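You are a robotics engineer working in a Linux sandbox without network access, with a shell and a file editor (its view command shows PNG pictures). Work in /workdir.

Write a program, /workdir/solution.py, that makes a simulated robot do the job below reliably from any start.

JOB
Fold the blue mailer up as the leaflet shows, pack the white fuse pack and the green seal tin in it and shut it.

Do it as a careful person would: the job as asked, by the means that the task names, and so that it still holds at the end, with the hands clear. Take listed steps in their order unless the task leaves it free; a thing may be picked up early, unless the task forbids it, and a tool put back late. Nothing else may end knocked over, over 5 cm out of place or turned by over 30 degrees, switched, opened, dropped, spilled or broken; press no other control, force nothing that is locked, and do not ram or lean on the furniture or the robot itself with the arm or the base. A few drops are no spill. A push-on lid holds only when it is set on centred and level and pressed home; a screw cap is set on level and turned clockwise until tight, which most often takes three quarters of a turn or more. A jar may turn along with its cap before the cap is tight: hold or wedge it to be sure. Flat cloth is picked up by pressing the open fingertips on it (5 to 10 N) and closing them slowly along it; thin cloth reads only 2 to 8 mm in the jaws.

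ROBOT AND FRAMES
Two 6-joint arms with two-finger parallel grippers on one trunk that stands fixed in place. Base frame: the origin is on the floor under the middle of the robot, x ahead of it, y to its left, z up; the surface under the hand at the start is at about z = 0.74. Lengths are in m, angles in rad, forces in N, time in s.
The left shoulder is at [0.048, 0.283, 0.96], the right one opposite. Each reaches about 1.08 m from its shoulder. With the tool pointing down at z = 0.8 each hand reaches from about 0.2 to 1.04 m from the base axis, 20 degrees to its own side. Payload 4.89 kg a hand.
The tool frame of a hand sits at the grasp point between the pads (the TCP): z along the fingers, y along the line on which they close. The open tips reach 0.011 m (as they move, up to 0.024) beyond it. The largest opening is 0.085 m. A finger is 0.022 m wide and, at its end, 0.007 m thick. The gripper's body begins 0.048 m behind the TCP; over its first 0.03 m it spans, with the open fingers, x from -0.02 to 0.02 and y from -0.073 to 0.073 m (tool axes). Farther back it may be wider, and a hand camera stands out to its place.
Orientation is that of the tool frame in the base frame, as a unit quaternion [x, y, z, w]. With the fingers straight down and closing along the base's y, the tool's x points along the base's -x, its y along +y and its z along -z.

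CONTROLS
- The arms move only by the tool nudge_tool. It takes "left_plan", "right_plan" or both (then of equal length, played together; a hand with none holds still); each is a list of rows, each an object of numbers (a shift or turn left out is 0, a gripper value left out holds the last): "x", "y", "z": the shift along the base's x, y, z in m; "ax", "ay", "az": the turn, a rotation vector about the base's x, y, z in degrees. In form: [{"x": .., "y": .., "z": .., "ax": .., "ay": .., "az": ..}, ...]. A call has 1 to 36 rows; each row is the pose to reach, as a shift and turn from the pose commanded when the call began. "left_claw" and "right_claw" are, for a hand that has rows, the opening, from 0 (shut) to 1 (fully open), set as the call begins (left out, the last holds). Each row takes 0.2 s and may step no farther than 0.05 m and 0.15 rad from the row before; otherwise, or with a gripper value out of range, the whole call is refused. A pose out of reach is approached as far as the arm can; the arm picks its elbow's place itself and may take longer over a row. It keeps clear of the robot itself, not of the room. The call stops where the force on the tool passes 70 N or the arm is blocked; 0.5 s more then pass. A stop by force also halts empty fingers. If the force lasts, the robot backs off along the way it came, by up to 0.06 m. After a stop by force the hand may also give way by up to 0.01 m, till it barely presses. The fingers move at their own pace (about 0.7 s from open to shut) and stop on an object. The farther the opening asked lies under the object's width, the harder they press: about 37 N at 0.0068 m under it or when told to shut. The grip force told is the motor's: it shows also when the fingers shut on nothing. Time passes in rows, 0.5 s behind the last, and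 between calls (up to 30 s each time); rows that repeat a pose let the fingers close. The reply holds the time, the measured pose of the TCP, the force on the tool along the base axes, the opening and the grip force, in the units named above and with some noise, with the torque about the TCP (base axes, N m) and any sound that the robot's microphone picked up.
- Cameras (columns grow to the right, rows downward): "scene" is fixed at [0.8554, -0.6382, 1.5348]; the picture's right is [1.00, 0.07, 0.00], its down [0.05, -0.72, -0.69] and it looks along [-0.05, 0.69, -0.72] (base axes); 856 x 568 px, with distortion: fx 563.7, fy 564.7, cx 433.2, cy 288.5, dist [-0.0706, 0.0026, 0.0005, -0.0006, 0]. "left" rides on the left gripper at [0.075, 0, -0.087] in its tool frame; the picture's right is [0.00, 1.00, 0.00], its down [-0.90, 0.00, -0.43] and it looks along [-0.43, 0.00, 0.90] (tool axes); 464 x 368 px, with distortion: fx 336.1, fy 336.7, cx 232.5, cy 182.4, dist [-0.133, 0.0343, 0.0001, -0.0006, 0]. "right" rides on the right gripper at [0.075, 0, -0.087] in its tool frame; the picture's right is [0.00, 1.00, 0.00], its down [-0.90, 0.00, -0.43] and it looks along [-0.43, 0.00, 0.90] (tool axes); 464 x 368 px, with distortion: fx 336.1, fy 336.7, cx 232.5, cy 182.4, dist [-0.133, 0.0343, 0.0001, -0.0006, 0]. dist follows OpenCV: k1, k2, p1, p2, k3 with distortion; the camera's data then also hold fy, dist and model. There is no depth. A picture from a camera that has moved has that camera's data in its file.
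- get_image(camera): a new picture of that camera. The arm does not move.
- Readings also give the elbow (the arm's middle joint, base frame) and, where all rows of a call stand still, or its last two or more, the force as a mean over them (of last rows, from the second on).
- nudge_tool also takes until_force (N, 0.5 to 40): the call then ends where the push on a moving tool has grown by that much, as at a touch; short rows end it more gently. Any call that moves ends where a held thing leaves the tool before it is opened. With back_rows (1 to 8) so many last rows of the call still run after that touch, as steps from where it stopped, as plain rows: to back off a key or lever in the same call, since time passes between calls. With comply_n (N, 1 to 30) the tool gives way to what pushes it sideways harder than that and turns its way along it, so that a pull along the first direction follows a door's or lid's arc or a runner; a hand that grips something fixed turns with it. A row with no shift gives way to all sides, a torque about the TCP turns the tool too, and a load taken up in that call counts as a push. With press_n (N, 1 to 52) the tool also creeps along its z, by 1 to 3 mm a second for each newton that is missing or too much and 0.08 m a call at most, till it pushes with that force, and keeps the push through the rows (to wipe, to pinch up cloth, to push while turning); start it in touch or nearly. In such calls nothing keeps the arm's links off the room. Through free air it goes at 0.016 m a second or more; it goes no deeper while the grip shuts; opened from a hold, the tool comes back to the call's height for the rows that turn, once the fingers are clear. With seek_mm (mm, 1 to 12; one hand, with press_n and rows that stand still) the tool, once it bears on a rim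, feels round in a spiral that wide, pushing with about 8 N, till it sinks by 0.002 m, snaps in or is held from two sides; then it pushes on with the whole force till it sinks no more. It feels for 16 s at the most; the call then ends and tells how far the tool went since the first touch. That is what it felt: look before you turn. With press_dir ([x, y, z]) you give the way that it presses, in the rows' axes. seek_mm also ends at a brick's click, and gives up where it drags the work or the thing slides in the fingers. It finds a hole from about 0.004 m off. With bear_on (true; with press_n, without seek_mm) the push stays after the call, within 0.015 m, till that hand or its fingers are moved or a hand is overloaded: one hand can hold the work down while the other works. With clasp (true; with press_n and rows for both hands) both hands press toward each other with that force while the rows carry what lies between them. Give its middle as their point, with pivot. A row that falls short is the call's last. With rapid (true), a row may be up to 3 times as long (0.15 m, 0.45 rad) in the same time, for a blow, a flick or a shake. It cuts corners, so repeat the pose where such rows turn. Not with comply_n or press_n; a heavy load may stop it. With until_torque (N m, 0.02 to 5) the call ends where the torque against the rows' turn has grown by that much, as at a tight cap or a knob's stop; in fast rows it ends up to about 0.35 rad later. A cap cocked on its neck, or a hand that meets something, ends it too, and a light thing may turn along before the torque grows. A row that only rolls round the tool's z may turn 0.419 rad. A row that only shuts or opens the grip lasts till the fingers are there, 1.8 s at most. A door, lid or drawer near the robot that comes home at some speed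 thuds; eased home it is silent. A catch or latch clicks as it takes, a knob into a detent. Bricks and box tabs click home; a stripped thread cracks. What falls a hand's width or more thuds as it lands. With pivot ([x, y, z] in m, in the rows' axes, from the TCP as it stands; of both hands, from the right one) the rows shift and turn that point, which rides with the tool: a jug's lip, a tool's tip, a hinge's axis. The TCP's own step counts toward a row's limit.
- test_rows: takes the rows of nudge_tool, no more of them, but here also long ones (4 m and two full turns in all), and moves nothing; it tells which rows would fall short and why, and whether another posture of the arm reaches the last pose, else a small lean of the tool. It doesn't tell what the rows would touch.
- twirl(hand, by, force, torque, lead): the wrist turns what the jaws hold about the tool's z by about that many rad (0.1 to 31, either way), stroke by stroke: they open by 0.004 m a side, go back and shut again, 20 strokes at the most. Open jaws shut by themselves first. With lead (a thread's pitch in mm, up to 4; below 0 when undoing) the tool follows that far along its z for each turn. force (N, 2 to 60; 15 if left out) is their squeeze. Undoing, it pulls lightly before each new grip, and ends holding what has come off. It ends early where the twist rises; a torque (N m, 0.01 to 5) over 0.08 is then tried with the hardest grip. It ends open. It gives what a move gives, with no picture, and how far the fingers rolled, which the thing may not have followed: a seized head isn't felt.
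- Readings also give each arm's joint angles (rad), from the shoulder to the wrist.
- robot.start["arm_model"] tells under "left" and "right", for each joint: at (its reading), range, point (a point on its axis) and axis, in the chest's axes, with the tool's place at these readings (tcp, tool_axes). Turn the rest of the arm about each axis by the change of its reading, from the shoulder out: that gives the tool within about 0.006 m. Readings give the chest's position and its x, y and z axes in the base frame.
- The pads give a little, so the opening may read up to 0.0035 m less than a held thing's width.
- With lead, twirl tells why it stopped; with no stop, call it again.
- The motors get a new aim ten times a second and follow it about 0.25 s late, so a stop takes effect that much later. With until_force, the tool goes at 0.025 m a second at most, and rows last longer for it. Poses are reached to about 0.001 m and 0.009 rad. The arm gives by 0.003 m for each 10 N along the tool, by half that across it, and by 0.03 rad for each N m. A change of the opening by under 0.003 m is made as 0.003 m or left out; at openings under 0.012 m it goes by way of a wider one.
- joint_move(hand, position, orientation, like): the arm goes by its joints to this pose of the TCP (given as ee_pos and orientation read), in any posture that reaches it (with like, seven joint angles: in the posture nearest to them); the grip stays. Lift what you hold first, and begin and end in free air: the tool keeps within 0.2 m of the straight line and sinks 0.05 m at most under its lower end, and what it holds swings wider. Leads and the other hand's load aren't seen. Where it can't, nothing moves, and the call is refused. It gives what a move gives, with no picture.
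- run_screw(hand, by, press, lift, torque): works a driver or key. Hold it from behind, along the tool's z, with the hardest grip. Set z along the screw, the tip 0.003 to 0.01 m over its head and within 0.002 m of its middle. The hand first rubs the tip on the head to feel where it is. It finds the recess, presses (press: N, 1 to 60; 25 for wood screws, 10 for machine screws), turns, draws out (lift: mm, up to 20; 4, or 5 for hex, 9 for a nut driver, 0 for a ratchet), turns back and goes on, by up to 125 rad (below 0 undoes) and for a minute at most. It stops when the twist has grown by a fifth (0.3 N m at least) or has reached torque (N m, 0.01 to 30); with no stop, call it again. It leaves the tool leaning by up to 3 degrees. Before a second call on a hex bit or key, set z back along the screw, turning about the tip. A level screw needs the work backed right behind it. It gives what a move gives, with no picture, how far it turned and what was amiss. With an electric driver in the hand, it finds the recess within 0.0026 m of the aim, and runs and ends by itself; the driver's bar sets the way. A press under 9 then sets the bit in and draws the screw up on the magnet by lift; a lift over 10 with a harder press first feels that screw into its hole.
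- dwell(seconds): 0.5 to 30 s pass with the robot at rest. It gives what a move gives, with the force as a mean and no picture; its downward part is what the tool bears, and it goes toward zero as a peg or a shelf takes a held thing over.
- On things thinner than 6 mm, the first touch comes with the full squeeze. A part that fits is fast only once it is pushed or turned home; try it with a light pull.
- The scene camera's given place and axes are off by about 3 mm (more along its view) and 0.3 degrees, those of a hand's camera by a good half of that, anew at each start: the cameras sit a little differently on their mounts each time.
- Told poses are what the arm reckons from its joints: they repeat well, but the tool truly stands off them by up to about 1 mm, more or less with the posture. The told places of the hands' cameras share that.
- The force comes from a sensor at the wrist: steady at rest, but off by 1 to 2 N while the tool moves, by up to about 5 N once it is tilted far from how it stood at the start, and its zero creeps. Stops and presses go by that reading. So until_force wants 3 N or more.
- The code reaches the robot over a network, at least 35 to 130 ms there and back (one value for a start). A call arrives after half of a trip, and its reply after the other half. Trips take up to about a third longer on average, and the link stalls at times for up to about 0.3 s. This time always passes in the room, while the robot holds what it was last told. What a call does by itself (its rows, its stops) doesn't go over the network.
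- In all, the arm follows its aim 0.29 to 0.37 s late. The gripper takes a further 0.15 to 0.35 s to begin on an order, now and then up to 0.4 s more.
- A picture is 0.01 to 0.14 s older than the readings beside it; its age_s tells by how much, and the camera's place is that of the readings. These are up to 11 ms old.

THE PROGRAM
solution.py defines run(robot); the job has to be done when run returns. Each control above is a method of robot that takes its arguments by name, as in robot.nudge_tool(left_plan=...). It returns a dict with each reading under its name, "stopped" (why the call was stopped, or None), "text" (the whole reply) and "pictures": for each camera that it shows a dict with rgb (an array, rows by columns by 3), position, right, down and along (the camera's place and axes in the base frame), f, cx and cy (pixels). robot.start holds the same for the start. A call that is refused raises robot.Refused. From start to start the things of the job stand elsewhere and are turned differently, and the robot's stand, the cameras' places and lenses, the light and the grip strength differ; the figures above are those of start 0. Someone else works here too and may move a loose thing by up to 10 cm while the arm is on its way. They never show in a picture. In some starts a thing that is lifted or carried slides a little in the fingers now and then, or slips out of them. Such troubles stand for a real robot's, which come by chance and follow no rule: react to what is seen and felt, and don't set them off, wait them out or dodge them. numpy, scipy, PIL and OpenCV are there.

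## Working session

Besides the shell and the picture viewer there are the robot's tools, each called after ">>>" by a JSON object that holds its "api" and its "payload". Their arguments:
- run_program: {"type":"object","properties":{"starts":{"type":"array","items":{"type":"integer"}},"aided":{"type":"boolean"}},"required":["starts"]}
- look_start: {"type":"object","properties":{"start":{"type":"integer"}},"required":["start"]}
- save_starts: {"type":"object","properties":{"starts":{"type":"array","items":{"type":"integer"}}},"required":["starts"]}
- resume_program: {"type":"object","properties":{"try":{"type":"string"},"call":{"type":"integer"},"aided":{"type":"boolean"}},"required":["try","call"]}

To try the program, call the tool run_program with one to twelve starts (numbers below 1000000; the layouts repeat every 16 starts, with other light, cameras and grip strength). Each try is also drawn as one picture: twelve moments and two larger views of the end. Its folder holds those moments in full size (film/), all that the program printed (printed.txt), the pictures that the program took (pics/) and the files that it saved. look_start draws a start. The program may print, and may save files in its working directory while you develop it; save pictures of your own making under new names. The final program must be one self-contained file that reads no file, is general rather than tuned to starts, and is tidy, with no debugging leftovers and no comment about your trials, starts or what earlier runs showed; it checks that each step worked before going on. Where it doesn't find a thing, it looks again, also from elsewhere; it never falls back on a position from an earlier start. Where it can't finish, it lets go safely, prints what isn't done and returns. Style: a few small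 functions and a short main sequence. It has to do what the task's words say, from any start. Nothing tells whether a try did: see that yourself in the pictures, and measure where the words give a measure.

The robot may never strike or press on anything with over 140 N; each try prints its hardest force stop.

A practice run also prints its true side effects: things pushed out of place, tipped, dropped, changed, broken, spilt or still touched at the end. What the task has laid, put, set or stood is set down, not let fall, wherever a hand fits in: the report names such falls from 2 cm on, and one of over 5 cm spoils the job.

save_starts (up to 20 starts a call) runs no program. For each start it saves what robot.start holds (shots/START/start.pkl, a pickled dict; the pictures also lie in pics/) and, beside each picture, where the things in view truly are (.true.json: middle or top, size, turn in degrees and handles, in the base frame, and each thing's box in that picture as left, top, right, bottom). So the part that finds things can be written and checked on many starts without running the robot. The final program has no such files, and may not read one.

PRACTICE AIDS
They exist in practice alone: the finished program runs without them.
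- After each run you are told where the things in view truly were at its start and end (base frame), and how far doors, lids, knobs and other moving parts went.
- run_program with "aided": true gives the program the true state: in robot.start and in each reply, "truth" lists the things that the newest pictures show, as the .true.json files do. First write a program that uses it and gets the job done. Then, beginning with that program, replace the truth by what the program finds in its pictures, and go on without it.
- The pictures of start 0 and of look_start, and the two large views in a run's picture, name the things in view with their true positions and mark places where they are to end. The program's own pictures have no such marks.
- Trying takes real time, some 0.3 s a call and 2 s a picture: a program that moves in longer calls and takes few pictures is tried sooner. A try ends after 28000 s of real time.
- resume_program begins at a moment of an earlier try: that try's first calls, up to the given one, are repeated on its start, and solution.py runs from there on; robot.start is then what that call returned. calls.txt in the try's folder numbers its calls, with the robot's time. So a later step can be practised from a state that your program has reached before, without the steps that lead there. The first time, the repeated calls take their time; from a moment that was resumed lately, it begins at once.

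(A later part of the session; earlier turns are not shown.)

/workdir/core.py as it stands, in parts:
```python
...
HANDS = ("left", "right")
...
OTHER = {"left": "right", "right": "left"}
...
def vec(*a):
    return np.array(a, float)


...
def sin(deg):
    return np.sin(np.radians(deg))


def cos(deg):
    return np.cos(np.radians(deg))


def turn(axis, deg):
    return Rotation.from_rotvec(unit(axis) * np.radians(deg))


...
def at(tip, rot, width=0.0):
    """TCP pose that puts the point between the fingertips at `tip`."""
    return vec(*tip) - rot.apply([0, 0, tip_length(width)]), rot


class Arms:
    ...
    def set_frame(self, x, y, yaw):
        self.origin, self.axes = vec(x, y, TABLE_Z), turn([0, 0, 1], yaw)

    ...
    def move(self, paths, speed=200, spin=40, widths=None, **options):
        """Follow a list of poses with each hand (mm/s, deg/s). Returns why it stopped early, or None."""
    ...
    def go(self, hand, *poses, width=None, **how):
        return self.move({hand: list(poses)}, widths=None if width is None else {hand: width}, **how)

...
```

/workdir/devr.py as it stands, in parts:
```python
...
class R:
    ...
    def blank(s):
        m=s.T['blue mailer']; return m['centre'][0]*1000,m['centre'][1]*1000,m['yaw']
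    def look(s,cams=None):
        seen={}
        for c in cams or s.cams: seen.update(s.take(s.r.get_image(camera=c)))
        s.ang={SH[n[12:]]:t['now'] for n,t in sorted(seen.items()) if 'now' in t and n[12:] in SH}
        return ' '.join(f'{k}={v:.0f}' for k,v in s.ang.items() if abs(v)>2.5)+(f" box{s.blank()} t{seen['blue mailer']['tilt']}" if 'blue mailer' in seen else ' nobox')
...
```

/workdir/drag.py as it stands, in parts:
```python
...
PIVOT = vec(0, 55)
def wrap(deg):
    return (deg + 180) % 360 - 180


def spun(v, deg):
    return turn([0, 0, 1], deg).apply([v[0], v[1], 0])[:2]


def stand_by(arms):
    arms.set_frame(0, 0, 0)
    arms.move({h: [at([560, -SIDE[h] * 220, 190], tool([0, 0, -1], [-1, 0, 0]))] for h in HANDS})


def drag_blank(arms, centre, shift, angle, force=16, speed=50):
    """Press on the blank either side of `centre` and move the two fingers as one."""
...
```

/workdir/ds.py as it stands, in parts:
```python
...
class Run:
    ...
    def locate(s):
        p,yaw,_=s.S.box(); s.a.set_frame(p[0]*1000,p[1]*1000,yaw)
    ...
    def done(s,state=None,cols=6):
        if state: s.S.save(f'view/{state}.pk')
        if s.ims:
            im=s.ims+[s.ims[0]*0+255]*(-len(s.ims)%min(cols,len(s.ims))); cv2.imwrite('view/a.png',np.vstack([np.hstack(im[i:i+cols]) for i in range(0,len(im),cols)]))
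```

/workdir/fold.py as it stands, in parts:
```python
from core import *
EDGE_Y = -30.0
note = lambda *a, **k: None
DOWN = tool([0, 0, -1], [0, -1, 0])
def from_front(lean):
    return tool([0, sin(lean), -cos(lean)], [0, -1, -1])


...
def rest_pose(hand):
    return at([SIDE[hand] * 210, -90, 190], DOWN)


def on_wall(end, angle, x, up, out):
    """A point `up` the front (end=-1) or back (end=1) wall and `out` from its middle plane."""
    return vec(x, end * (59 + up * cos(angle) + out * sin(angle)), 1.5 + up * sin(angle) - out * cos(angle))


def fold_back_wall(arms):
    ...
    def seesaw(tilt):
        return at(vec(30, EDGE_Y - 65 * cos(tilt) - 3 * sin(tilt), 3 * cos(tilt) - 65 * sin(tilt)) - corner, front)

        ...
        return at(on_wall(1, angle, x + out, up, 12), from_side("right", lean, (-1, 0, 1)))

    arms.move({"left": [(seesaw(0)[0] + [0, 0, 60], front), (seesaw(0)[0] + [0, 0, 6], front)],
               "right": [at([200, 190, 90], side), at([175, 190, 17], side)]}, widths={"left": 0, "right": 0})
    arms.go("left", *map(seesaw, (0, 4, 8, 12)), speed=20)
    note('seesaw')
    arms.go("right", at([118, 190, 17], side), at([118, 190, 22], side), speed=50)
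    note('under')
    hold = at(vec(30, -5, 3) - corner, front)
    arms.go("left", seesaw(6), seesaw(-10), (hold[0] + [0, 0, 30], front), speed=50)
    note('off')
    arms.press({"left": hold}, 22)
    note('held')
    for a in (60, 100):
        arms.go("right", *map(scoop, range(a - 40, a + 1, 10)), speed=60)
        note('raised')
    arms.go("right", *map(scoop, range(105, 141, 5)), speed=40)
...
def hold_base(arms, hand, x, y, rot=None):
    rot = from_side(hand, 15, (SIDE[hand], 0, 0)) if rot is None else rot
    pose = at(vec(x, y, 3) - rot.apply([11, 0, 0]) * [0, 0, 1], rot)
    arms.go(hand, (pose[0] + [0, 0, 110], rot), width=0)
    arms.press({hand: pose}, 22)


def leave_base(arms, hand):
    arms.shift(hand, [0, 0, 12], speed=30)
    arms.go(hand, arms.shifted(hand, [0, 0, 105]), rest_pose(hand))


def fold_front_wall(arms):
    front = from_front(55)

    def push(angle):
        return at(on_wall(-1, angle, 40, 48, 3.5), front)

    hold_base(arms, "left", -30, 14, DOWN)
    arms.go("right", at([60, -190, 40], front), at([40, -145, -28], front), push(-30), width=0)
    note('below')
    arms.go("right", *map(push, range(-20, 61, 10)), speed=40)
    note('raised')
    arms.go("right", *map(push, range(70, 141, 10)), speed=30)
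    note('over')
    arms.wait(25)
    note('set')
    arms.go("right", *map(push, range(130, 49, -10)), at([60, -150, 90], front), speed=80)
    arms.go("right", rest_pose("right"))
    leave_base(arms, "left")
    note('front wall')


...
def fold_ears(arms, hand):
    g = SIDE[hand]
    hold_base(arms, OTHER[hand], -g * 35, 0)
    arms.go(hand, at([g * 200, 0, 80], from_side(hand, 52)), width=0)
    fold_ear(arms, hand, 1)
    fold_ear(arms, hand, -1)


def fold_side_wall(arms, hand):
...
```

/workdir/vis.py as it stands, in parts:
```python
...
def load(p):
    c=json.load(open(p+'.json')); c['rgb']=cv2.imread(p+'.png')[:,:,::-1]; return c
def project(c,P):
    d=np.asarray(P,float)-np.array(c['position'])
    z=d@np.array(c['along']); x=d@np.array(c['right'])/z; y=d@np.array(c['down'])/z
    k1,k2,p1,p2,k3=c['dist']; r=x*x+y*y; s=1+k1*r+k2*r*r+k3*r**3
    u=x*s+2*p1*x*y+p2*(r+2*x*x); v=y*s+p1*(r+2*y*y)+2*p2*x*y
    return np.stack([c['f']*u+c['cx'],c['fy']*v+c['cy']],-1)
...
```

>>> {"api": "run_program", "payload": {"starts": [1,2], "aided": true}}

```text
start 1: the program ran to its end; ended at 77 s after 56 calls; force stops 0; side effects: kit seals on the floor; picture: runs/020_start1/film.png
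truly, at the start (base frame, m): blue mailer middle [0.876, -0.017, 0.741], turned 71.0 degrees; white fuse pack middle [0.774, 0.336, 0.749], turned 82.0 degrees; blue mailer inside top [0.872, -0.016, 0.743], turned 71.0 degrees; green seal tin middle [0.655, -0.207, 0.749], turned 48.0 degrees; blue mailer right lid wing middle [0.74, 0.145, 0.741], turned to 0.0 degrees (shut 90.0, open 0.0); blue mailer left lid wing middle [0.67, -0.065, 0.741], turned to 0.0 degrees (shut 90.0, open 0.0); blue mailer right back ear middle [0.83, 0.126, 0.741], turned to 0.0 degrees (shut 90.0, open 0.0); blue mailer left back ear middle [0.753, -0.104, 0.741], turned to 0.0 degrees (shut 90.0, open 0.0); blue mailer tuck flap middle [0.625, 0.067, 0.741], turned to -0.0 degrees (shut 90.0, open 0.0); blue mailer left inner wall middle [0.812, -0.206, 0.741], turned to 0.0 degrees (shut 90.0, open 0.0); blue mailer lid middle [0.706, 0.04, 0.741], turned to -0.0 degrees (shut 90.0, open 0.0); blue mailer left wall top middle [0.823, -0.174, 0.741], turned to 0.0 degrees (shut 90.0, open 0.0); blue mailer right inner wall middle [0.939, 0.171, 0.741], turned to 0.0 degrees (shut 90.0, open 0.0); blue mailer left outer wall middle [0.834, -0.141, 0.741], turned to -0.0 degrees (shut 90.0, open 0.0); blue mailer right outer wall middle [0.917, 0.106, 0.741], turned to -0.0 degrees (shut 90.0, open 0.0); blue mailer back wall middle [0.79, 0.011, 0.741], turned to -0.0 degrees (shut 90.0, open 0.0)
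truly, at the end (base frame, m): blue mailer middle [0.606, 0.0, 0.742], turned -90.0 degrees; white fuse pack middle [0.774, 0.336, 0.749], turned 82.0 degrees; blue mailer inside top [0.61, 0.0, 0.743], turned -90.0 degrees; green seal tin middle [0.481, -0.196, 0.009], turned 102.0 degrees; blue mailer left back ear middle [0.696, 0.121, 0.742], turned to 0.1 degrees (shut 90.0, open 0.0); blue mailer right back ear middle [0.695, -0.122, 0.742], turned to 0.5 degrees (shut 90.0, open 0.0); blue mailer right outer wall middle [0.606, -0.13, 0.742], turned to -0.0 degrees (shut 90.0, open 0.0); blue mailer left outer wall middle [0.607, 0.13, 0.741], turned to -0.0 degrees (shut 90.0, open 0.0); blue mailer right wall top middle [0.605, -0.165, 0.742], turned to 0.1 degrees (shut 90.0, open 0.0); blue mailer right inner wall middle [0.605, -0.199, 0.742], turned to 0.0 degrees (shut 90.0, open 0.0); blue mailer left inner wall middle [0.607, 0.199, 0.742], turned to -0.0 degrees (shut 90.0, open 0.0); blue mailer back wall middle [0.697, 0.0, 0.742], turned to 0.0 degrees (shut 90.0, open 0.0); blue mailer left lid wing middle [0.787, 0.109, 0.742], turned to 1.2 degrees (shut 90.0, open 0.0); blue mailer right lid wing middle [0.786, -0.111, 0.742], turned to 0.7 degrees (shut 90.0, open 0.0); blue mailer right front ear middle [0.516, -0.121, 0.742], turned to 0.3 degrees (shut 90.0, open 0.0); blue mailer lid middle [0.786, -0.001, 0.742], turned to -0.0 degrees (shut 90.0, open 0.0)
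truly, parts that move: blue mailer right lid wing turns from 90 (shut) to 0 (open) degrees: 0 at the start, 0 to 0.8 on the way, 0.7 at the end; blue mailer left lid wing turns from 90 (shut) to 0 (open) degrees: 0 at the start, 0 to 1.3 on the way, 1.2 at the end; blue mailer right back ear turns from 90 (shut) to 0 (open) degrees: 0 at the start, 0 to 0.5 on the way, 0.5 at the end; blue mailer left back ear turns from 90 (shut) to 0 (open) degrees: 0 at the start, 0 to 1 on the way, 0.1 at the end; blue mailer tuck flap turns from 90 (shut) to 0 (open) degrees: -0 at the start, -0 to 0.5 on the way, 0.5 at the end; blue mailer left inner wall turns from 90 (shut) to 0 (open) degrees: 0 at the start, 0 to 0 on the way, -0 at the end; blue mailer lid turns from 90 (shut) to 0 (open) degrees: -0 at the start, -0 to 0.1 on the way, -0 at the end; blue mailer left wall top turns from 90 (shut) to 0 (open) degrees: 0 at the start, 0 to 0.5 on the way, 0.5 at the end
7 dragged l[ 5  2 12] r[ 5 -1 11] 
16 50 cmd [-73.7  -1.1] 0 got [-64.6  -2.8] 2.0 (812.0, -18.0, 73.0)
   SOUND 16 {'heard': 'thud'}
16 dragged l[-4  5 14] r[ 5 -6 15] 
16 50 cmd [7.  2.4] -100 got [  6.  -13.8] -64.0 (774.0, -70.0, 9.0)
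26 dragged l[-10   9  22] r[  7 -12  24] 
25 50 cmd [-0.5 19.6] -100 got [ 8.4 -1.4] -51.0 (737.0, -58.0, -42.0)
35 dragged l[-7  3 15] r[ 5 -5 13] 
16 25 cmd [-11.   21.4] -60 got [-8.1  7.9] -42.0 (711.0, -15.0, -84.0)
44 dragged l[ 6  0 15] r[ 7 -2 14] 
16 50 cmd [-132.1   11.6] -8 got [-111.7    8.2] -4.0 (599.0, -3.0, -88.0)
53 dragged l[-8  1 17] r[-5 -3 17] 
16 50 cmd [7.5 1.4] -2 got [7.  1.1] -2.0 (606.0, 0.0, -90.0)

start 2: the program ran to its end; ended at 56 s after 45 calls; force stops 0; side effects: none; picture: runs/020_start2/film.png
truly, at the start (base frame, m): blue mailer middle [0.76, 0.046, 0.741], turned -66.0 degrees; white fuse pack middle [0.774, 0.35, 0.749], turned 48.0 degrees; blue mailer inside top [0.764, 0.048, 0.743], turned -66.0 degrees; green seal tin middle [0.8, -0.289, 0.749], turned 148.0 degrees; blue mailer left inner wall middle [0.679, 0.228, 0.741], turned to 0.0 degrees (shut 90.0, open 0.0); blue mailer right front ear middle [0.728, -0.101, 0.741], turned to -0.0 degrees (shut 90.0, open 0.0); blue mailer left wall top middle [0.693, 0.197, 0.741], turned to 0.0 degrees (shut 90.0, open 0.0); blue mailer left outer wall middle [0.707, 0.165, 0.741], turned to -0.0 degrees (shut 90.0, open 0.0); blue mailer left front ear middle [0.629, 0.121, 0.741], turned to -0.0 degrees (shut 90.0, open 0.0); blue mailer front wall middle [0.678, 0.01, 0.741], turned to 0.0 degrees (shut 90.0, open 0.0); blue mailer left back ear middle [0.792, 0.194, 0.741], turned to 0.0 degrees (shut 90.0, open 0.0); blue mailer right wall top middle [0.827, -0.104, 0.741], turned to 0.0 degrees (shut 90.0, open 0.0); blue mailer right outer wall middle [0.813, -0.072, 0.741], turned to -0.0 degrees (shut 90.0, open 0.0); blue mailer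 right inner wall middle [0.841, -0.135, 0.741], turned to 0.0 degrees (shut 90.0, open 0.0); blue mailer left lid wing middle [0.879, 0.221, 0.741], turned to 0.0 degrees (shut 90.0, open 0.0)
truly, at the end (base frame, m): blue mailer middle [0.605, 0.0, 0.741], turned -90.0 degrees; white fuse pack middle [0.774, 0.35, 0.749], turned 48.0 degrees; blue mailer inside top [0.609, 0.0, 0.743], turned -90.0 degrees; green seal tin middle [0.8, -0.289, 0.749], turned 148.0 degrees; blue mailer left back ear middle [0.693, 0.122, 0.742], turned to 0.0 degrees (shut 90.0, open 0.0); blue mailer right back ear middle [0.695, -0.121, 0.742], turned to 0.2 degrees (shut 90.0, open 0.0); blue mailer right outer wall middle [0.606, -0.13, 0.741], turned to 0.0 degrees (shut 90.0, open 0.0); blue mailer left outer wall middle [0.604, 0.13, 0.742], turned to 0.0 degrees (shut 90.0, open 0.0); blue mailer right wall top middle [0.607, -0.165, 0.742], turned to 0.2 degrees (shut 90.0, open 0.0); blue mailer left wall top middle [0.604, 0.165, 0.742], turned to 0.4 degrees (shut 90.0, open 0.0); blue mailer right inner wall middle [0.607, -0.199, 0.742], turned to 0.0 degrees (shut 90.0, open 0.0); blue mailer left inner wall middle [0.604, 0.199, 0.742], turned to 0.1 degrees (shut 90.0, open 0.0); blue mailer back wall middle [0.696, 0.001, 0.742], turned to -0.0 degrees (shut 90.0, open 0.0); blue mailer left lid wing middle [0.784, 0.112, 0.742], turned to 0.1 degrees (shut 90.0, open 0.0); blue mailer right lid wing middle [0.786, -0.109, 0.742], turned to 0.3 degrees (shut 90.0, open 0.0); blue mailer left front ear middle [0.515, 0.12, 0.742], turned to 0.0 degrees (shut 90.0, open 0.0)
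truly, parts that move: blue mailer left inner wall turns from 90 (shut) to 0 (open) degrees: 0 at the start, 0 to 0.1 on the way, 0.1 at the end; blue mailer right front ear turns from 90 (shut) to 0 (open) degrees: -0 at the start, -0 to -0 on the way, 0 at the end; blue mailer left wall top turns from 90 (shut) to 0 (open) degrees: 0 at the start, 0 to 0.4 on the way, 0.4 at the end; blue mailer left outer wall turns from 90 (shut) to 0 (open) degrees: -0 at the start, -0 to -0 on the way, 0 at the end; blue mailer left front ear turns from 90 (shut) to 0 (open) degrees: -0 at the start, -0 to -0 on the way, 0 at the end; blue mailer front wall turns from 90 (shut) to 0 (open) degrees: 0 at the start, 0 to 0.1 on the way, 0.1 at the end; blue mailer left back ear turns from 90 (shut) to 0 (open) degrees: 0 at the start, -0.2 to 0.2 on the way, 0 at the end; blue mailer right wall top turns from 90 (shut) to 0 (open) degrees: 0 at the start, 0 to 0.2 on the way, 0.2 at the end
8 dragged l[ 3  4 13] r[ 2  7 14] 
16 50 cmd [-56.6 -85.5] 0 got [-48. -73.] 0.0 (712.0, -27.0, -66.0)
17 dragged l[-6  1 14] r[ 4 -2 12] 
16 50 cmd [3.4 5.8] -30 got [ 2.7 -0.5] -22.0 (710.0, -7.0, -88.0)
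26 dragged l[ 5  0 23] r[ 4  0 22] 
25 50 cmd [-131.2    6.4] -2 got [-125.     6.1] -2.0 (585.0, 1.0, -90.0)
34 dragged l[-4  2 12] r[-6  0 13] 
16 25 cmd [25.  -1.3] 0 got [24. -1.] 0.0 (609.0, 0.0, -90.0)
42 dragged l[ 4  1 10] r[ 4 -1 11] 
16 50 cmd [-5. -0.] 0 got [-4.  0.] 0.0 (605.0, 0.0, -90.0)
```

```bash
cd /workdir; tail -n 2 runs/02[01]*/calls.txt
```

```text
==> runs/020_start1/calls.txt <==
55 76.7 s nudge_tool
56 76.7 s get_image

==> runs/020_start2/calls.txt <==
44 55.5 s nudge_tool
45 55.6 s get_image
```

```bash
cd /workdir
python3 - <<'E'
f=open('/workdir/fold.py').read()
f=f.replace('EDGE_Y = -30.0','EDGE_Y = -20.0')
f=f.replace('''    front = from_front(55)

    def push(angle):
        return at(on_wall(-1, angle, 40, 48, 3.5), front)

    hold_base(arms, "left", -30, 14, DOWN)
    arms.go("right", at([60, -190, 40], front), at([40, -145, -28], front), push(-30), width=0)''','''    front = turn([0, 0, 1], 28) * from_front(54)

    def push(angle):
        return at(on_wall(-1, angle, 32, 47, 5), front)

    hold_base(arms, "left", -35, 16, DOWN)
    arms.go("right", at([55, -138, 50], front), at([55, -138, -16], front), push(-35), width=0, speed=120)''')
f=f.replace('at([60, -150, 90], front), speed=80)','at([55, -130, 90], front), speed=80)')
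f=f.replace('hold = at(vec(30, -5, 3) - corner, front)','hold = at(vec(30, 5, 3) - corner, front)')
f=f.replace('EDGE_Y - 65 * cos(tilt) - 3 * sin(tilt), 3 * cos(tilt) - 65 * sin(tilt)','EDGE_Y - 70 * cos(tilt) - 3 * sin(tilt), 3 * cos(tilt) - 70 * sin(tilt)')
f=f.replace('hold_base(arms, OTHER[hand], -g * 35, 0)','hold_base(arms, OTHER[hand], -g * 35, 3)')
open('/workdir/fold.py','w').write(f)
E
cat > t.py <<'E'
from ds import *
from fold import *
r=Run(); a=r.a; r.only=('below','over','ear over','side wall','40','r90')
a.move({h:[rest_pose(h)] for h in HANDS})
fold_back_wall(a); r.locate(); fold_front_wall(a); r.locate(); r.done('s1')
for h in ('right','left'):
    fold_ears(a,h); fold_side_wall(a,h); r.locate()
r.done('s2')
E
time python3 t.py 2>&1 | cut -c1-230
```

```text
seesaw     | box [-0.  -0.7] 0.0 t11  
       
under      | box [-0.1 -0.7] 0.1 t12  
       
off        | box [-0.1 -0.8] 0.1 t12  
       
held      B=12 lid=6 Rw=10 | box [-0.2 -0.5] 0.2 t0  
       r.fing-|Rw:2 l.pad+|base:11 l.pad-|base:11
raised    B=57 lid=6 Rw=8 | box [-0.3 -0.7] 0.2 t0  
       l.pad+|base:11 l.pad-|base:11 r.fing-|Rw:2
raised    B=96 lid=6 Rw=5 | box [-0.4 -0.9] 0.0 t0  
       l.pad+|base:11 l.pad-|base:11 r.fing-|Rw:2
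over      B=138 Rw=3 | box [-2.1 -1.3] -0.2 t0  
       l.pad+|base:13 l.pad-|base:14 r.fing-|Rw:10 r.knu-|Rw:12 l.bbox|lid:6
set       B=136 Rw=4 | box [-2.6 -2.9] -2.3 t0  
       l.pad+|base:13 l.pad-|base:13 l.bbox|lid:6 r.fing-|Rw:10 l.cam|F:2
back wall B=80 | box [-2.4 -2. ] -2.1 t0  
       l.pad+|base:11 l.pad-|base:11 l.cam|F:3 r.fing-|Rw:2 r.knu-|Rw:1
below     B=80 | box [-2.4  7.8] 0.5 t0  
       l.pad+|base:11 l.pad-|base:31 r.fing-|F:11 r.knu-|F:16
raised    F=59 B=80 | box [-1.6  7. ] 0.7 t0  
       l.pad+|base:11 l.pad-|base:12 r.fing-|F:5 r.knu-|F:6 r.pad-|F:4
over      F=127 B=80 | box [-1.3  7.5] 1.1 t0  
       l.pad+|base:11 l.pad-|base:11 r.pad-|F:7
set       F=123 B=80 | box [-1.3 11. ] 2.8 t0  
       l.pad+|base:11 l.pad-|base:11 r.pad-|F:7
front wall F=74 B=80 | box [-1.3 10.9] 2.8 t0  
       l.pad+|base:11 l.pad-|base:11 r.pad-|F:3
ear 45    F=74 B=84 Rbe=47 | box [-0.1 -0.2] 2.7 t0  
       l.pad+|base:11 l.pad-|base:11 r.pad+|Rbe:2
ear 90    F=74 B=84 Rbe=92 | box [-0.2 -0.3] 2.6 t0  
       l.pad+|base:11 l.pad-|base:11 r.pad+|Rbe:2
ear over  F=74 B=72 Rbe=156 | box [-0.3 -0.2] 2.6 t0  
       l.pad+|base:11 l.pad-|base:11 r.pad+|Rbe:2
ear       F=74 B=80 Rbe=88 | box [-0.4  0.1] 2.8 t0  
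       l.pad+|base:11 l.pad-|base:11 r.pad+|Rbe:2
ear 45    F=81 B=80 Rfe=47 Rbe=88 | box [-0.4  0.3] 3.0 t0  
       l.pad+|base:11 l.pad-|base:11 r.fing+|Rfe:1 r.pad+|Rfe:2
ear 90    F=79 B=80 Rfe=91 Rbe=88 | box [-0.5  0.4] 3.0 t0  
       l.pad+|base:11 l.pad-|base:11 r.pad+|Rfe:2
ear over  F=67 B=80 Rfe=153 Rbe=88 | box [-0.7  0.3] 2.9 t0  
       l.pad+|base:11 l.pad-|base:11 r.pad+|Rfe:2
ear       F=74 B=80 Rfe=87 Rbe=88 | box [-0.8 -0. ] 2.7 t0  
       l.pad+|base:11 l.pad-|base:11 r.pad+|Rfe:2
below     F=74 B=80 Rfe=87 Rbe=88 | box [-0.8 -0. ] 2.7 t0  
       l.pad+|base:11 l.pad-|base:11
40        F=74 B=80 Rfe=87 Rbe=88 Ro=36 Rt=5 Ri=5 | box [-0.9  0.2] 2.9 t0  
       l.pad+|base:11 l.pad-|base:11 r.fing+|Ri:2
80        F=74 B=80 Rfe=87 Rbe=88 Ro=73 Rt=4 Ri=3 | box [-1.1  0.2] 2.9 t0  
       l.pad+|base:11 l.pad-|base:11 r.fing+|Ri:3 r.pad+|Ri:2
opened    F=74 B=80 Rfe=88 Rbe=89 Ro=86 Rt=6 Ri=5 | box [-1.2  0.2] 2.9 t0  
       l.pad+|base:11 l.pad-|base:11 r.pad+|Ri:1
r30       F=74 B=80 Rfe=98 Rbe=103 Ro=93 Rt=14 Ri=10 | box [-1.3  0.2] 2.9 t0  
       l.pad+|base:11 l.pad-|base:11 r.pad+|Ri:2 Ro|Rbe:1 Ro|Rfe:1
r60       F=74 B=79 Rfe=96 Rbe=98 Ro=92 Rt=44 Ri=10 | box [-1.4  0.2] 2.9 t0  
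       l.pad+|base:11 l.pad-|base:11 Ro|Rfe:1 Ro|Rbe:1 r.pad+|Ri:3 Rt|Rfe:1
r90       F=76 B=80 Rfe=99 Rbe=92 Ro=91 Rt=72 Ri=14 | box [-1.4  0.2] 2.9 t0  
       l.pad+|base:11 l.pad-|base:11 Rt|Rfe:4 Ro|Rbe:1 r.pad+|Ri:3 Rt|Rbe:1
r115      F=76 B=80 Rfe=95 Rbe=89 Ro=89 Rt=72 Ri=43 | box [-1.4  0.2] 2.9 t0  
       l.pad+|base:11 l.pad-|base:11 Rt|Rfe:5 Rfe|Ri:7 Ro|Rbe:1 r.pad-|Ro:5 r.pad+|Ri:7
r135      F=77 B=80 Rfe=89 Rbe=89 Ro=87 Rt=73 Ri=63 | box [-1.4  0.2] 2.9 t0  
       l.pad+|base:11 l.pad-|base:11 Rt|Rfe:6 Rfe|Ri:5 r.pad-|Ro:10 r.pad+|Ri:4 Ro|Rfe:1
r150      F=78 B=80 Rfe=89 Rbe=89 Ro=88 Rt=73 Ri=78 | box [-1.4  0.2] 2.9 t0  
       l.pad+|base:11 l.pad-|base:11 Rt|Rfe:6 Rfe|Ri:5 r.pad-|Ro:8 r.pad+|Ri:4 Ro|Rfe:2
r165      F=79 B=80 Rfe=89 Rbe=89 Ro=89 Rt=73 Ri=92 | box [-1.4  0.2] 2.9 t0  
       l.pad+|base:11 l.pad-|base:11 Rt|Rfe:10 Rfe|Ri:6 r.pad-|Ro:9 r.pad+|Ri:4 Ro|Rbe:1 Rbe|Ri:2 Ro|Rfe:1
pinch     F=82 B=82 Rfe=90 Rbe=90 Ro=89 Rt=90 Ri=90 | box [-1.2  0.2] 2.8 t0 {'R'} 
       l.pad+|base:11 l.pad-|base:11 Ro|Rfe:2 Rt|Rfe:52 Rfe|Ri:8 Ro|Rbe:2 Rbe|Ri:10 r.pad-|Ro:38 r.pad+|Ri:46 Rt|Rbe:29
side wall F=82 B=82 Rfe=90 Rbe=90 Ro=90 Rt=90 Ri=90 | box [-1.3  0.2] 2.8 t0 {'R'} 
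       l.pad+|base:11 l.pad-|base:11 Rt|Rfe:3 Rt|Rbe:1
ear 45    F=82 B=84 Rfe=90 Rbe=90 Ro=90 Rt=90 Ri=90 Lbe=47 | box [ 0.1 -0.2] 3.0 t0 {'R'} 
       Rt|Rfe:2 r.pad+|base:11 r.pad-|base:11 l.pad-|Lbe:2
ear 90    F=82 B=84 Rfe=90 Rbe=90 Ro=90 Rt=90 Ri=90 Lbe=92 | box [ 0.2 -0.3] 3.0 t0 {'R'} 
       r.pad+|base:11 r.pad-|base:11 Rt|Rfe:2 l.pad-|Lbe:2
ear over  F=82 B=82 Rfe=90 Rbe=90 Ro=90 Rt=90 Ri=90 Lbe=161 | box [ 0.4 -0.2] 3.0 t0 {'R'} 
       r.pad+|base:11 r.pad-|base:11 Rt|Rfe:2 l.pad-|Lbe:2 Rt|Rbe:2
ear       F=82 B=82 Rfe=90 Rbe=90 Ro=90 Rt=90 Ri=90 Lbe=91 | box [0.4 0.2] 2.8 t0 {'R'} 
       r.pad+|base:11 r.pad-|base:11 Rt|Rfe:3 Rt|Rbe:2 l.pad-|Lbe:2
ear 45    F=82 B=82 Rfe=90 Rbe=90 Ro=90 Rt=90 Ri=90 Lfe=47 Lbe=91 | box [0.4 0.4] 2.7 t0 {'R'} 
       r.pad+|base:11 r.pad-|base:11 Rt|Rfe:2 l.fing-|Lfe:1 l.pad-|Lfe:2
ear 90    F=82 B=82 Rfe=90 Rbe=90 Ro=90 Rt=90 Ri=90 Lfe=91 Lbe=91 | box [0.6 0.4] 2.6 t0 {'R'} 
       r.pad+|base:11 r.pad-|base:11 Rt|Rfe:1 l.pad-|Lfe:2
ear over  F=81 B=82 Rfe=90 Rbe=90 Ro=90 Rt=90 Ri=90 Lfe=161 Lbe=91 | box [0.7 0.3] 2.7 t0 {'R'} 
       r.pad+|base:11 r.pad-|base:11 Rt|Rfe:5 l.pad-|Lfe:2
ear       F=82 B=82 Rfe=90 Rbe=90 Ro=90 Rt=90 Ri=90 Lfe=91 Lbe=91 | box [ 0.8 -0.1] 3.0 t0 {'R'} 
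       r.pad+|base:11 r.pad-|base:11 Rt|Rfe:4 l.pad-|Lfe:2
below     F=82 B=82 Rfe=90 Rbe=90 Ro=90 Rt=90 Ri=90 Lfe=91 Lbe=91 | box [ 0.8 -0.1] 3.0 t0 {'R'} 
       r.pad+|base:11 r.pad-|base:11 Rt|Rfe:2 l.fing-|Li:1
40        F=82 B=82 Rfe=90 Rbe=90 Ro=90 Rt=90 Ri=90 Lfe=91 Lbe=91 Lo=36 Lt=5 Li=5 | box [0.9 0.1] 2.8 t0 {'R'} 
       r.pad+|base:11 r.pad-|base:11 Rt|Rfe:1 l.fing-|Li:2
80        F=82 B=82 Rfe=90 Rbe=90 Ro=90 Rt=90 Ri=90 Lfe=91 Lbe=91 Lo=73 Lt=4 Li=3 | box [1.1 0.1] 2.8 t0 {'R'} 
       r.pad+|base:11 r.pad-|base:11 Rt|Rfe:1 l.fing-|Li:3 l.pad-|Li:2
opened    F=82 B=82 Rfe=90 Rbe=90 Ro=90 Rt=90 Ri=90 Lfe=91 Lbe=91 Lo=86 Lt=5 Li=5 | box [1.3 0.1] 2.8 t0 {'R'} 
       r.pad+|base:11 r.pad-|base:11 Rt|Rfe:1 l.pad-|Li:1
r30       F=82 B=82 Rfe=90 Rbe=90 Ro=90 Rt=90 Ri=90 Lfe=100 Lbe=100 Lo=92 Lt=15 Li=10 | box [1.4 0.1] 2.8 t0 {'R'} 
       r.pad+|base:11 r.pad-|base:11 Rt|Rfe:3 Rt|Rbe:1 l.pad-|Li:2 Lo|Lfe:1 Lo|Lbe:1
r60       F=82 B=82 Rfe=90 Rbe=90 Ro=90 Rt=90 Ri=90 Lfe=97 Lbe=97 Lo=91 Lt=45 Li=10 | box [1.5 0.1] 2.8 t0 {'R'} 
       r.pad+|base:11 r.pad-|base:11 Rt|Rfe:3 Lo|Lfe:1 Rt|Rbe:1 Lo|Lbe:1 l.pad-|Li:3
r90       F=82 B=82 Rfe=90 Rbe=90 Ro=90 Rt=90 Ri=90 Lfe=92 Lbe=92 Lo=90 Lt=76 Li=10 | box [1.4 0.1] 2.8 t0 {'R'} 
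       r.pad+|base:11 r.pad-|base:11 Rt|Rfe:2 l.pad-|Li:3
r115      F=82 B=82 Rfe=90 Rbe=90 Ro=90 Rt=90 Ri=90 Lfe=96 Lbe=96 Lo=91 Lt=91 Li=21 | box [1.5 0.1] 2.8 t0 {'R'} 
       r.pad+|base:11 r.pad-|base:11 Rt|Rfe:2 Lo|Lfe:1 Rt|Rbe:1 Lo|Lbe:1 l.pad+|Lo:5 l.pad-|Li:6 Lfe|Li:3 Lbe|Li:3 Lt|Lfe:4 Lt|Lbe:2
r135      F=82 B=82 Rfe=90 Rbe=90 Ro=90 Rt=90 Ri=90 Lfe=89 Lbe=89 Lo=88 Lt=94 Li=40 | box [1.5 0.1] 2.8 t0 {'R'} 
       r.pad+|base:11 r.pad-|base:11 Lt|Lfe:4 Lfe|Li:1 Lo|Lbe:1 Lt|Lbe:2 l.pad+|Lo:11 l.pad-|Li:4 Lbe|Li:1
r150      F=82 B=83 Rfe=90 Rbe=90 Ro=90 Rt=90 Ri=90 Lfe=89 Lbe=89 Lo=88 Lt=95 Li=55 | box [1.4 0.1] 2.8 t0 {'R'} 
       r.pad+|base:11 r.pad-|base:11 Lt|Lfe:3 Lfe|Li:1 Lt|Lbe:1 Lbe|Li:1 l.pad+|Lo:7 l.pad-|Li:4 Lo|Lbe:1
r165      F=83 B=83 Rfe=90 Rbe=90 Ro=90 Rt=90 Ri=90 Lfe=89 Lbe=89 Lo=89 Lt=95 Li=70 | box [1.4 0.1] 2.8 t0 {'R'} 
       r.pad+|base:11 r.pad-|base:11 Lt|Lfe:2 Lfe|Li:2 Lt|Lbe:1 l.pad+|Lo:9 l.pad-|Li:4 Lbe|Li:2 Lo|Lfe:1 Lo|Lbe:1
pinch     F=82 B=82 Rfe=90 Rbe=90 Ro=90 Rt=90 Ri=90 Lfe=90 Lbe=90 Lo=89 Lt=90 Li=90 | box [1.2 0.1] 2.8 t0 {'L', 'R'} 
       r.pad+|base:11 r.pad-|base:11 Lo|Lfe:2 Lt|Lfe:2 Lfe|Li:8 Lo|Lbe:2 Lt|Lbe:1 Lbe|Li:10 l.pad+|Lo:35 l.pad-|Li:42 Rt|Rfe:1
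side wall F=82 B=82 Rfe=90 Rbe=90 Ro=90 Rt=90 Ri=90 Lfe=91 Lbe=91 Lo=90 Lt=90 Li=90 | box [1.3 0.1] 2.8 t0 {'L', 'R'} 
       r.pad+|base:11 r.pad-|base:11 Rt|Rfe:1 Lt|Lfe:1
real	0m23.620s
user	0m23.591s
sys	0m0.136s
```

```bash
cd /workdir; python3 - <<'E'
f=open('/workdir/fold.py').read()
f=f.replace('at([55, -138, 50], front), at([55, -138, -16], front), push(-35), width=0','at([50, -138, 50], front), at([50, -138, -40], front), at([32, -104, -42], front), push(-35), width=0')
f=f.replace('hold = at(vec(30, 5, 3) - corner, front)','hold = at(vec(30, 1, 3) - corner, front)')
open('/workdir/fold.py','w').write(f)
E
cat > t.py <<'E'
from ds import *
from fold import *
r=Run(); a=r.a; r.only=()
a.move({h:[rest_pose(h)] for h in HANDS})
fold_back_wall(a); r.locate(); fold_front_wall(a); r.locate(); r.done('s1')
E
python3 t.py 2>&1 | cut -c1-200 | tail -16
cat > solution.py <<'E'
import sys; sys.path.insert(0,'/workdir')
from devr import *
from drag import *
from fold import *
def run(robot):
    r=R(robot,looks=('set','ear','back wall','front wall','40','opened','r90','r135','r165','pinch','side wall')); a=r.a
    stand_by(a); r.look()
    for it in range(4):
        b=r.blank(); c=vec(*b[:2])+spun(PIVOT,b[2]); need=wrap(-90-b[2]); goal=vec(657,0)
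        if abs(need)<1.5 and np.abs(c-goal).max()<3: break
        drag_blank(a,c,(goal-c)/.88,need/.7); r.look()
    a.set_frame(*r.blank()); a.move({h:[rest_pose(h)] for h in HANDS}); r.locate()
    fold_back_wall(a); a.set_frame(*r.blank())
    fold_front_wall(a); a.set_frame(*r.blank())
    fold_ears(a,'right'); a.go('right',rest_pose('right')); leave_base(a,'left'); r.locate()
    fold_ears(a,'left'); r.locate()
    fold_side_wall(a,'left'); r.locate()
    hold_base(a,'left',-35,3); fold_side_wall(a,'right')
E
```

```text
over      B=138 Rw=3 | box [-2.1 -1.2] -0.1 t0  
       l.pad+|base:12 l.pad-|base:12 r.fing-|Rw:7 r.knu-|Rw:12 l.bbox|lid:4 r.pad-|lid:1
set       B=136 Rw=3 | box [-2.3 -2.4] -1.9 t0  
       l.pad+|base:11 l.pad-|base:11 l.bbox|lid:4 r.pad-|lid:1 r.fing-|Rw:7
back wall B=80 | box [-2.3 -2.2] -1.9 t0  
       l.pad+|base:10 l.pad-|base:10 r.fing-|Rw:2 r.knu-|Rw:4
below     F=11 B=80 | box [-0.1  2.3] -0.6 t0  
       l.pad+|base:11 l.pad-|base:11 r.link-|F:7
raised    F=65 B=80 | box [0.1 2.1] -0.5 t0  
       l.pad+|base:11 l.pad-|base:11 r.link-|F:1 r.knu-|F:4 r.fing-|F:5 r.pad-|F:5
over      F=134 B=80 | box [0.3 2.8] -0.1 t0  
       l.pad+|base:11 l.pad-|base:11 r.pad-|F:6
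set       F=129 B=80 | box [0.5 6.4] 1.6 t0  
       l.pad+|base:11 l.pad-|base:11 r.pad-|F:6
front wall F=79 B=80 | box [0.5 6.2] 1.7 t0  
       l.pad+|base:11 l.pad-|base:11 r.pad-|F:5
```

>>> {"api": "run_program", "payload": {"starts": [13], "aided": true}}

```text
start 13: the program ran to its end; ended at 314 s after 152 calls; force stops 0; side effects: kit box on the floor; picture: runs/021_start13/film.png
truly, at the start (base frame, m): blue mailer middle [0.75, -0.007, 0.741], turned -93.0 degrees; white fuse pack middle [0.749, 0.314, 0.749], turned 180.0 degrees; blue mailer inside top [0.754, -0.007, 0.743], turned -93.0 degrees; green seal tin middle [0.734, -0.315, 0.749], turned -176.0 degrees; blue mailer left inner wall middle [0.761, 0.192, 0.741], turned to 0.0 degrees (shut 90.0, open 0.0); blue mailer left wall top middle [0.759, 0.158, 0.741], turned to 0.0 degrees (shut 90.0, open 0.0); blue mailer left front ear middle [0.668, 0.119, 0.741], turned to -0.0 degrees (shut 90.0, open 0.0); blue mailer left outer wall middle [0.758, 0.123, 0.741], turned to -0.0 degrees (shut 90.0, open 0.0); blue mailer right front ear middle [0.655, -0.123, 0.741], turned to -0.0 degrees (shut 90.0, open 0.0); blue mailer right inner wall middle [0.74, -0.206, 0.741], turned to 0.0 degrees (shut 90.0, open 0.0); blue mailer left back ear middle [0.846, 0.109, 0.741], turned to 0.0 degrees (shut 90.0, open 0.0); blue mailer right wall top middle [0.741, -0.171, 0.741], turned to 0.0 degrees (shut 90.0, open 0.0); blue mailer right outer wall middle [0.743, -0.137, 0.741], turned to -0.0 degrees (shut 90.0, open 0.0); blue mailer front wall middle [0.66, -0.002, 0.741], turned to 0.0 degrees (shut 90.0, open 0.0); blue mailer left lid wing middle [0.936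, 0.094, 0.741], turned to 0.0 degrees (shut 90.0, open 0.0); blue mailer right back ear middle [0.833, -0.133, 0.741], turned to 0.0 degrees (shut 90.0, open 0.0)
truly, at the end (base frame, m): blue mailer middle [-0.119, -0.234, 0.096], turned -173.0 degrees; white fuse pack middle [0.749, 0.314, 0.749], turned 180.0 degrees; green seal tin middle [0.734, -0.315, 0.749], turned -176.0 degrees
truly, parts that move: blue mailer left inner wall turns from 90 (shut) to 0 (open) degrees: 0 at the start, 0 to 108.6 on the way, 61.7 at the end; blue mailer left wall top turns from 90 (shut) to 0 (open) degrees: 0 at the start, 0 to 51.6 on the way, 23.5 at the end; blue mailer left front ear turns from 90 (shut) to 0 (open) degrees: -0 at the start, -0 to 157.3 on the way, 89.4 at the end; blue mailer left outer wall turns from 90 (shut) to 0 (open) degrees: -0 at the start, -0 to 96.6 on the way, 41 at the end; blue mailer right front ear turns from 90 (shut) to 0 (open) degrees: -0 at the start, -0 to 154 on the way, 89.3 at the end; blue mailer right inner wall turns from 90 (shut) to 0 (open) degrees: 0 at the start, 0 to 0 on the way, 0 at the end; blue mailer left back ear turns from 90 (shut) to 0 (open) degrees: 0 at the start, -2.1 to 152.9 on the way, 88.7 at the end; blue mailer right wall top turns from 90 (shut) to 0 (open) degrees: 0 at the start, 0 to 0.2 on the way, 0 at the end
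 box(606.0, 0.0, -87.0) t0
# 75 Rbe=91 Rfe=90 Rw=8 box(606.0, 0.0, -87.0) t0
83 ear 45 l[0 3 2] r[ 1 -4 18] 
84 ear 90 l[-1  2  1] r[ 1 -4 18] 
85 ear over l[-1  1  2] r[ 1 -4 18] 
87 ear l[0 2 1] r[ 1 -3 18] B=70 F=70 Lbe=89 Rbe=91 Rfe=90 box(607.0, 0.0, -87.0) t0
90 ear 45 l[-1  1  1] r[ 1 -3 17] 
91 ear 90 l[0 2 1] r[ 1 -3 18] 
92 ear over l[0 3 1] r[ 0 -2 18] 
94 ear l[1 2 1] r[ 1 -2 17] B=70 F=70 Lbe=89 Lfe=92 Rbe=91 Rfe=90 box(607.0, 0.0, -87.0) t0
# 95 B=70 F=70 Lbe=89 Lfe=92 Rbe=91 Rfe=90 box(607.0, 0.0, -87.0) t0
97 below l[-1  1  2] r[ 0 -1 18] 
98 40 l[0 2 1] r[-1 -1 18] B=70 F=70 Lbe=89 Lfe=92 Li=6 Lo=34 Lt=7 Rbe=91 Rfe=90 box(607.0, 0.0, -88.0) t0
100 80 l[0 2 1] r[-1 -1 18] 
102 opened l[0 3 1] r[-1 -1 18] B=70 F=70 Lbe=89 Lfe=92 Li=4 Lo=87 Lt=5 Rbe=91 Rfe=90 box(607.0, 0.0, -88.0) t0
104 r30 l[-1  2  2] r[-1 -1 18] 
105 r60 l[0 2 3] r[-1 -1 18] 
106 r90 l[1 2 4] r[ 0 -1 17] B=70 F=70 Lbe=110 Lfe=110 Li=30 Lo=95 Lt=52 Rbe=91 Rfe=90 box(607.0, 0.0, -88.0) t0
108 r115 l[1 0 6] r[-1  0 18] 
109 r135 l[ 6 -3 19] r[-1  0 17] B=68 F=68 Lbe=96 Lfe=96 Li=98 Lo=92 Lt=25 Rbe=91 Rfe=90 box(607.0, 0.0, -88.0) t0
111 r150 l[ 7 -3 23] r[-1  1 17] 
112 r165 l[19 -3 26] r[-2  1 17] B=68 F=68 Lbe=89 Lfe=89 Li=107 Lo=89 Lt=20 Rbe=91 Rfe=90 box(607.0, 1.0, -88.0) t0
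115 pinch l[24 -2 24] r[-8  3 16] B=69 F=69 Lbe=89 Lfe=89 Li=108 Lo=90 Lt=20 Rbe=91 Rfe=90 box(607.0, 3.0, -88.0) t0
   STOP stopped in row 4 (left hand): the held thing left the tool; the commanded pose is now the measured one {} 
120 side wall l[0 0 0] r[ 0  0 -1] B=69 F=69 Lbe=89 Lfe=89 Li=68 Lo=52 Lt=26 Rbe=91 Rfe=89 box(608.0, 8.0, -87.0) t0
# 121 B=69 F=69 Lbe=89 Lfe=89 Li=68 Lo=52 Lt=26 Rbe=91 Rfe=89 box(608.0, 8.0, -87.0) t0
   STOP stopped in row 6 (left hand): the held thing left the tool; the commanded pose is now the measured one {} 
   SOUND 124 {'heard': 'thud'}
128 below l[-3 -4 22] r[1 1 0] 
129 40 l[-1 -5 22] r[0 1 0]  box(-119.0, -233.0, -173.0) t86
131 80 l[-1 -5 22] r[1 1 0] 
133 opened l[ 0 -5 21] r[1 1 0]  box(-119.0, -233.0, -173.0) t86
135 r30 l[-1 -4 22] r[1 1 0] 
136 r60 l[-1 -4 22] r[1 1 0] 
137 r90 l[-1 -4 21] r[0 0 0]  box(-119.0, -234.0, -173.0) t86
139 r115 l[-1 -4 22] r[0 1 0] 
140 r135 l[-1 -4 21] r[0 0 0]  box(-119.0, -234.0, -173.0) t86
142 r150 l[-1 -5 21] r[0 1 0] 
143 r165 l[-1 -4 21] r[-1  0  0]  box(-119.0, -234.0, -173.0) t86
146 pinch l[-1 -4 22] r[0 0 0]  box(-119.0, -234.0, -173.0) t85
151 side wall l[ 1 -1  0] r[ 0  0 -1]  box(-119.0, -234.0, -173.0) t85
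```

```bash
cd /workdir; head -32 runs/021_start13/printed.txt | cut -c1-200; ls runs/021_start13/pics | grep png | tr '\n' ' '; python3 - <<'E'
import cv2,numpy as np,vis
R='runs/021_start13/pics/'
import glob
fs=sorted(glob.glob(R+'*scene.png'))
print(fs[-16:])
ims=[]
for n in (95,103,107,110,113,116):
    f=[x for x in fs if int(x.split('/')[-1][:3])>=n][0]
    c=vis.load(f[:-4]); u,v=vis.project(c,[.61,.05,.80]).astype(int)
    ims.append(cv2.resize(c['rgb'][v-70:v+70,u-75:u+85,::-1],None,fx=3,fy=3,interpolation=cv2.INTER_CUBIC))
cv2.imwrite('view/a.png',np.vstack([np.hstack(ims[:3]),np.hstack(ims[3:])]))
E
```

```text
8 dragged l[ 5  0 15] r[ 6 -3 17] 
17 dragged l[-6  2 15] r[-6 -1 16] 
# 21  box(603.0, 0.0, -90.0) t0
24 seesaw l[-1 -1  2] r[1 2 0] 
25 under l[-1 -1  1] r[1 1 0] 
26 off l[-1 -1  1] r[ 1  1 -1] 
30 held l[-5  0 21] r[ 1  1 -2] 
31 raised l[-5  0 21] r[2 3 0] 
32 raised l[-5  0 21] r[2 3 0] 
33 over l[-2  0 21] r[1 4 2] 
34 set l[-3 -1 21] r[1 3 3] B=135 lid=6 Rw=8 box(602.0, 0.0, -90.0) t0
38 back wall l[0 0 0] r[0 0 0] Rw=8 box(601.0, 0.0, -90.0) t0
44 below l[-1  2 18] r[ 4 -6 -3] 
45 raised l[-1  1 19] r[-1 -2 -4] 
46 over l[-1  2 19] r[-1 -2  6] 
47 set l[-1  2 18] r[ 0 -2  4] B=76 F=127 box(607.0, 0.0, -88.0) t0
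52 front wall l[0 0 0] r[0 0 0] Rw=8 box(606.0, 0.0, -87.0) t0
60 ear 45 l[-2 -4 20] r[ 2  2 -1] 
61 ear 90 l[-2 -4 21] r[2 1 0] 
62 ear over l[-1 -3 20] r[1 0 0] 
64 ear l[-2 -3 20] r[0 1 0] B=71 F=75 Rbe=91 box(606.0, 0.0, -87.0) t0
67 ear 45 l[ 0 -1 20] r[2 0 1] 
68 ear 90 l[-1 -2 20] r[1 1 0] 
69 ear over l[-1 -2 21] r[1 2 0] 
71 ear l[-1 -1 20] r[0 0 0] B=71 F=70 Rbe=91 Rfe=90 box(606.0, 0.0, -87.0) t0
# 75 Rbe=91 Rfe=90 Rw=8 box(606.0, 0.0, -87.0) t0
83 ear 45 l[0 3 2] r[ 1 -4 18] 
84 ear 90 l[-1  2  1] r[ 1 -4 18] 
85 ear over l[-1  1  2] r[ 1 -4 18] 
87 ear l[0 2 1] r[ 1 -3 18] B=70 F=70 Lbe=89 Rbe=91 Rfe=90 box(607.0, 0.0, -87.0) t0
90 ear 45 l[-1  1  1] r[ 1 -3 17] 
91 ear 90 l[0 2 1] r[ 1 -3 18] 
000_left.png 000_right.png 000_scene.png 002_scene.png 013_scene.png 023_scene.png 025_scene.png 043_scene.png 048_scene.png 060_scene.png 066_scene.png 081_scene.png 089_scene.png 093_scene.png 107_scene.png 115_scene.png 116_scene.png 119_scene.png 123_scene.png 127_scene.png 130_scene.png 133_scene.png 136_scene.png 141_scene.png 142_scene.png 151_scene.png 155_scene.png 159_scene.png 162_scene.png 165_scene.png 168_scene.png 173_scene.png ['runs/021_start13/pics/116_scene.png', 'runs/021_start13/pics/119_scene.png', 'runs/021_start13/pics/123_scene.png', 'runs/021_start13/pics/127_scene.png', 'runs/021_start13/pics/130_scene.png', 'runs/021_start13/pics/133_scene.png', 'runs/021_start13/pics/136_scene.png', 'runs/021_start13/pics/141_scene.png', 'runs/021_start13/pics/142_scene.png', 'runs/021_start13/pics/151_scene.png', 'runs/021_start13/pics/155_scene.png', 'runs/021_start13/pics/159_scene.png', 'runs/021_start13/pics/162_scene.png', 'runs/021_start13/pics/165_scene.png', 'runs/021_start13/pics/168_scene.png', 'runs/021_start13/pics/173_scene.png']
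```

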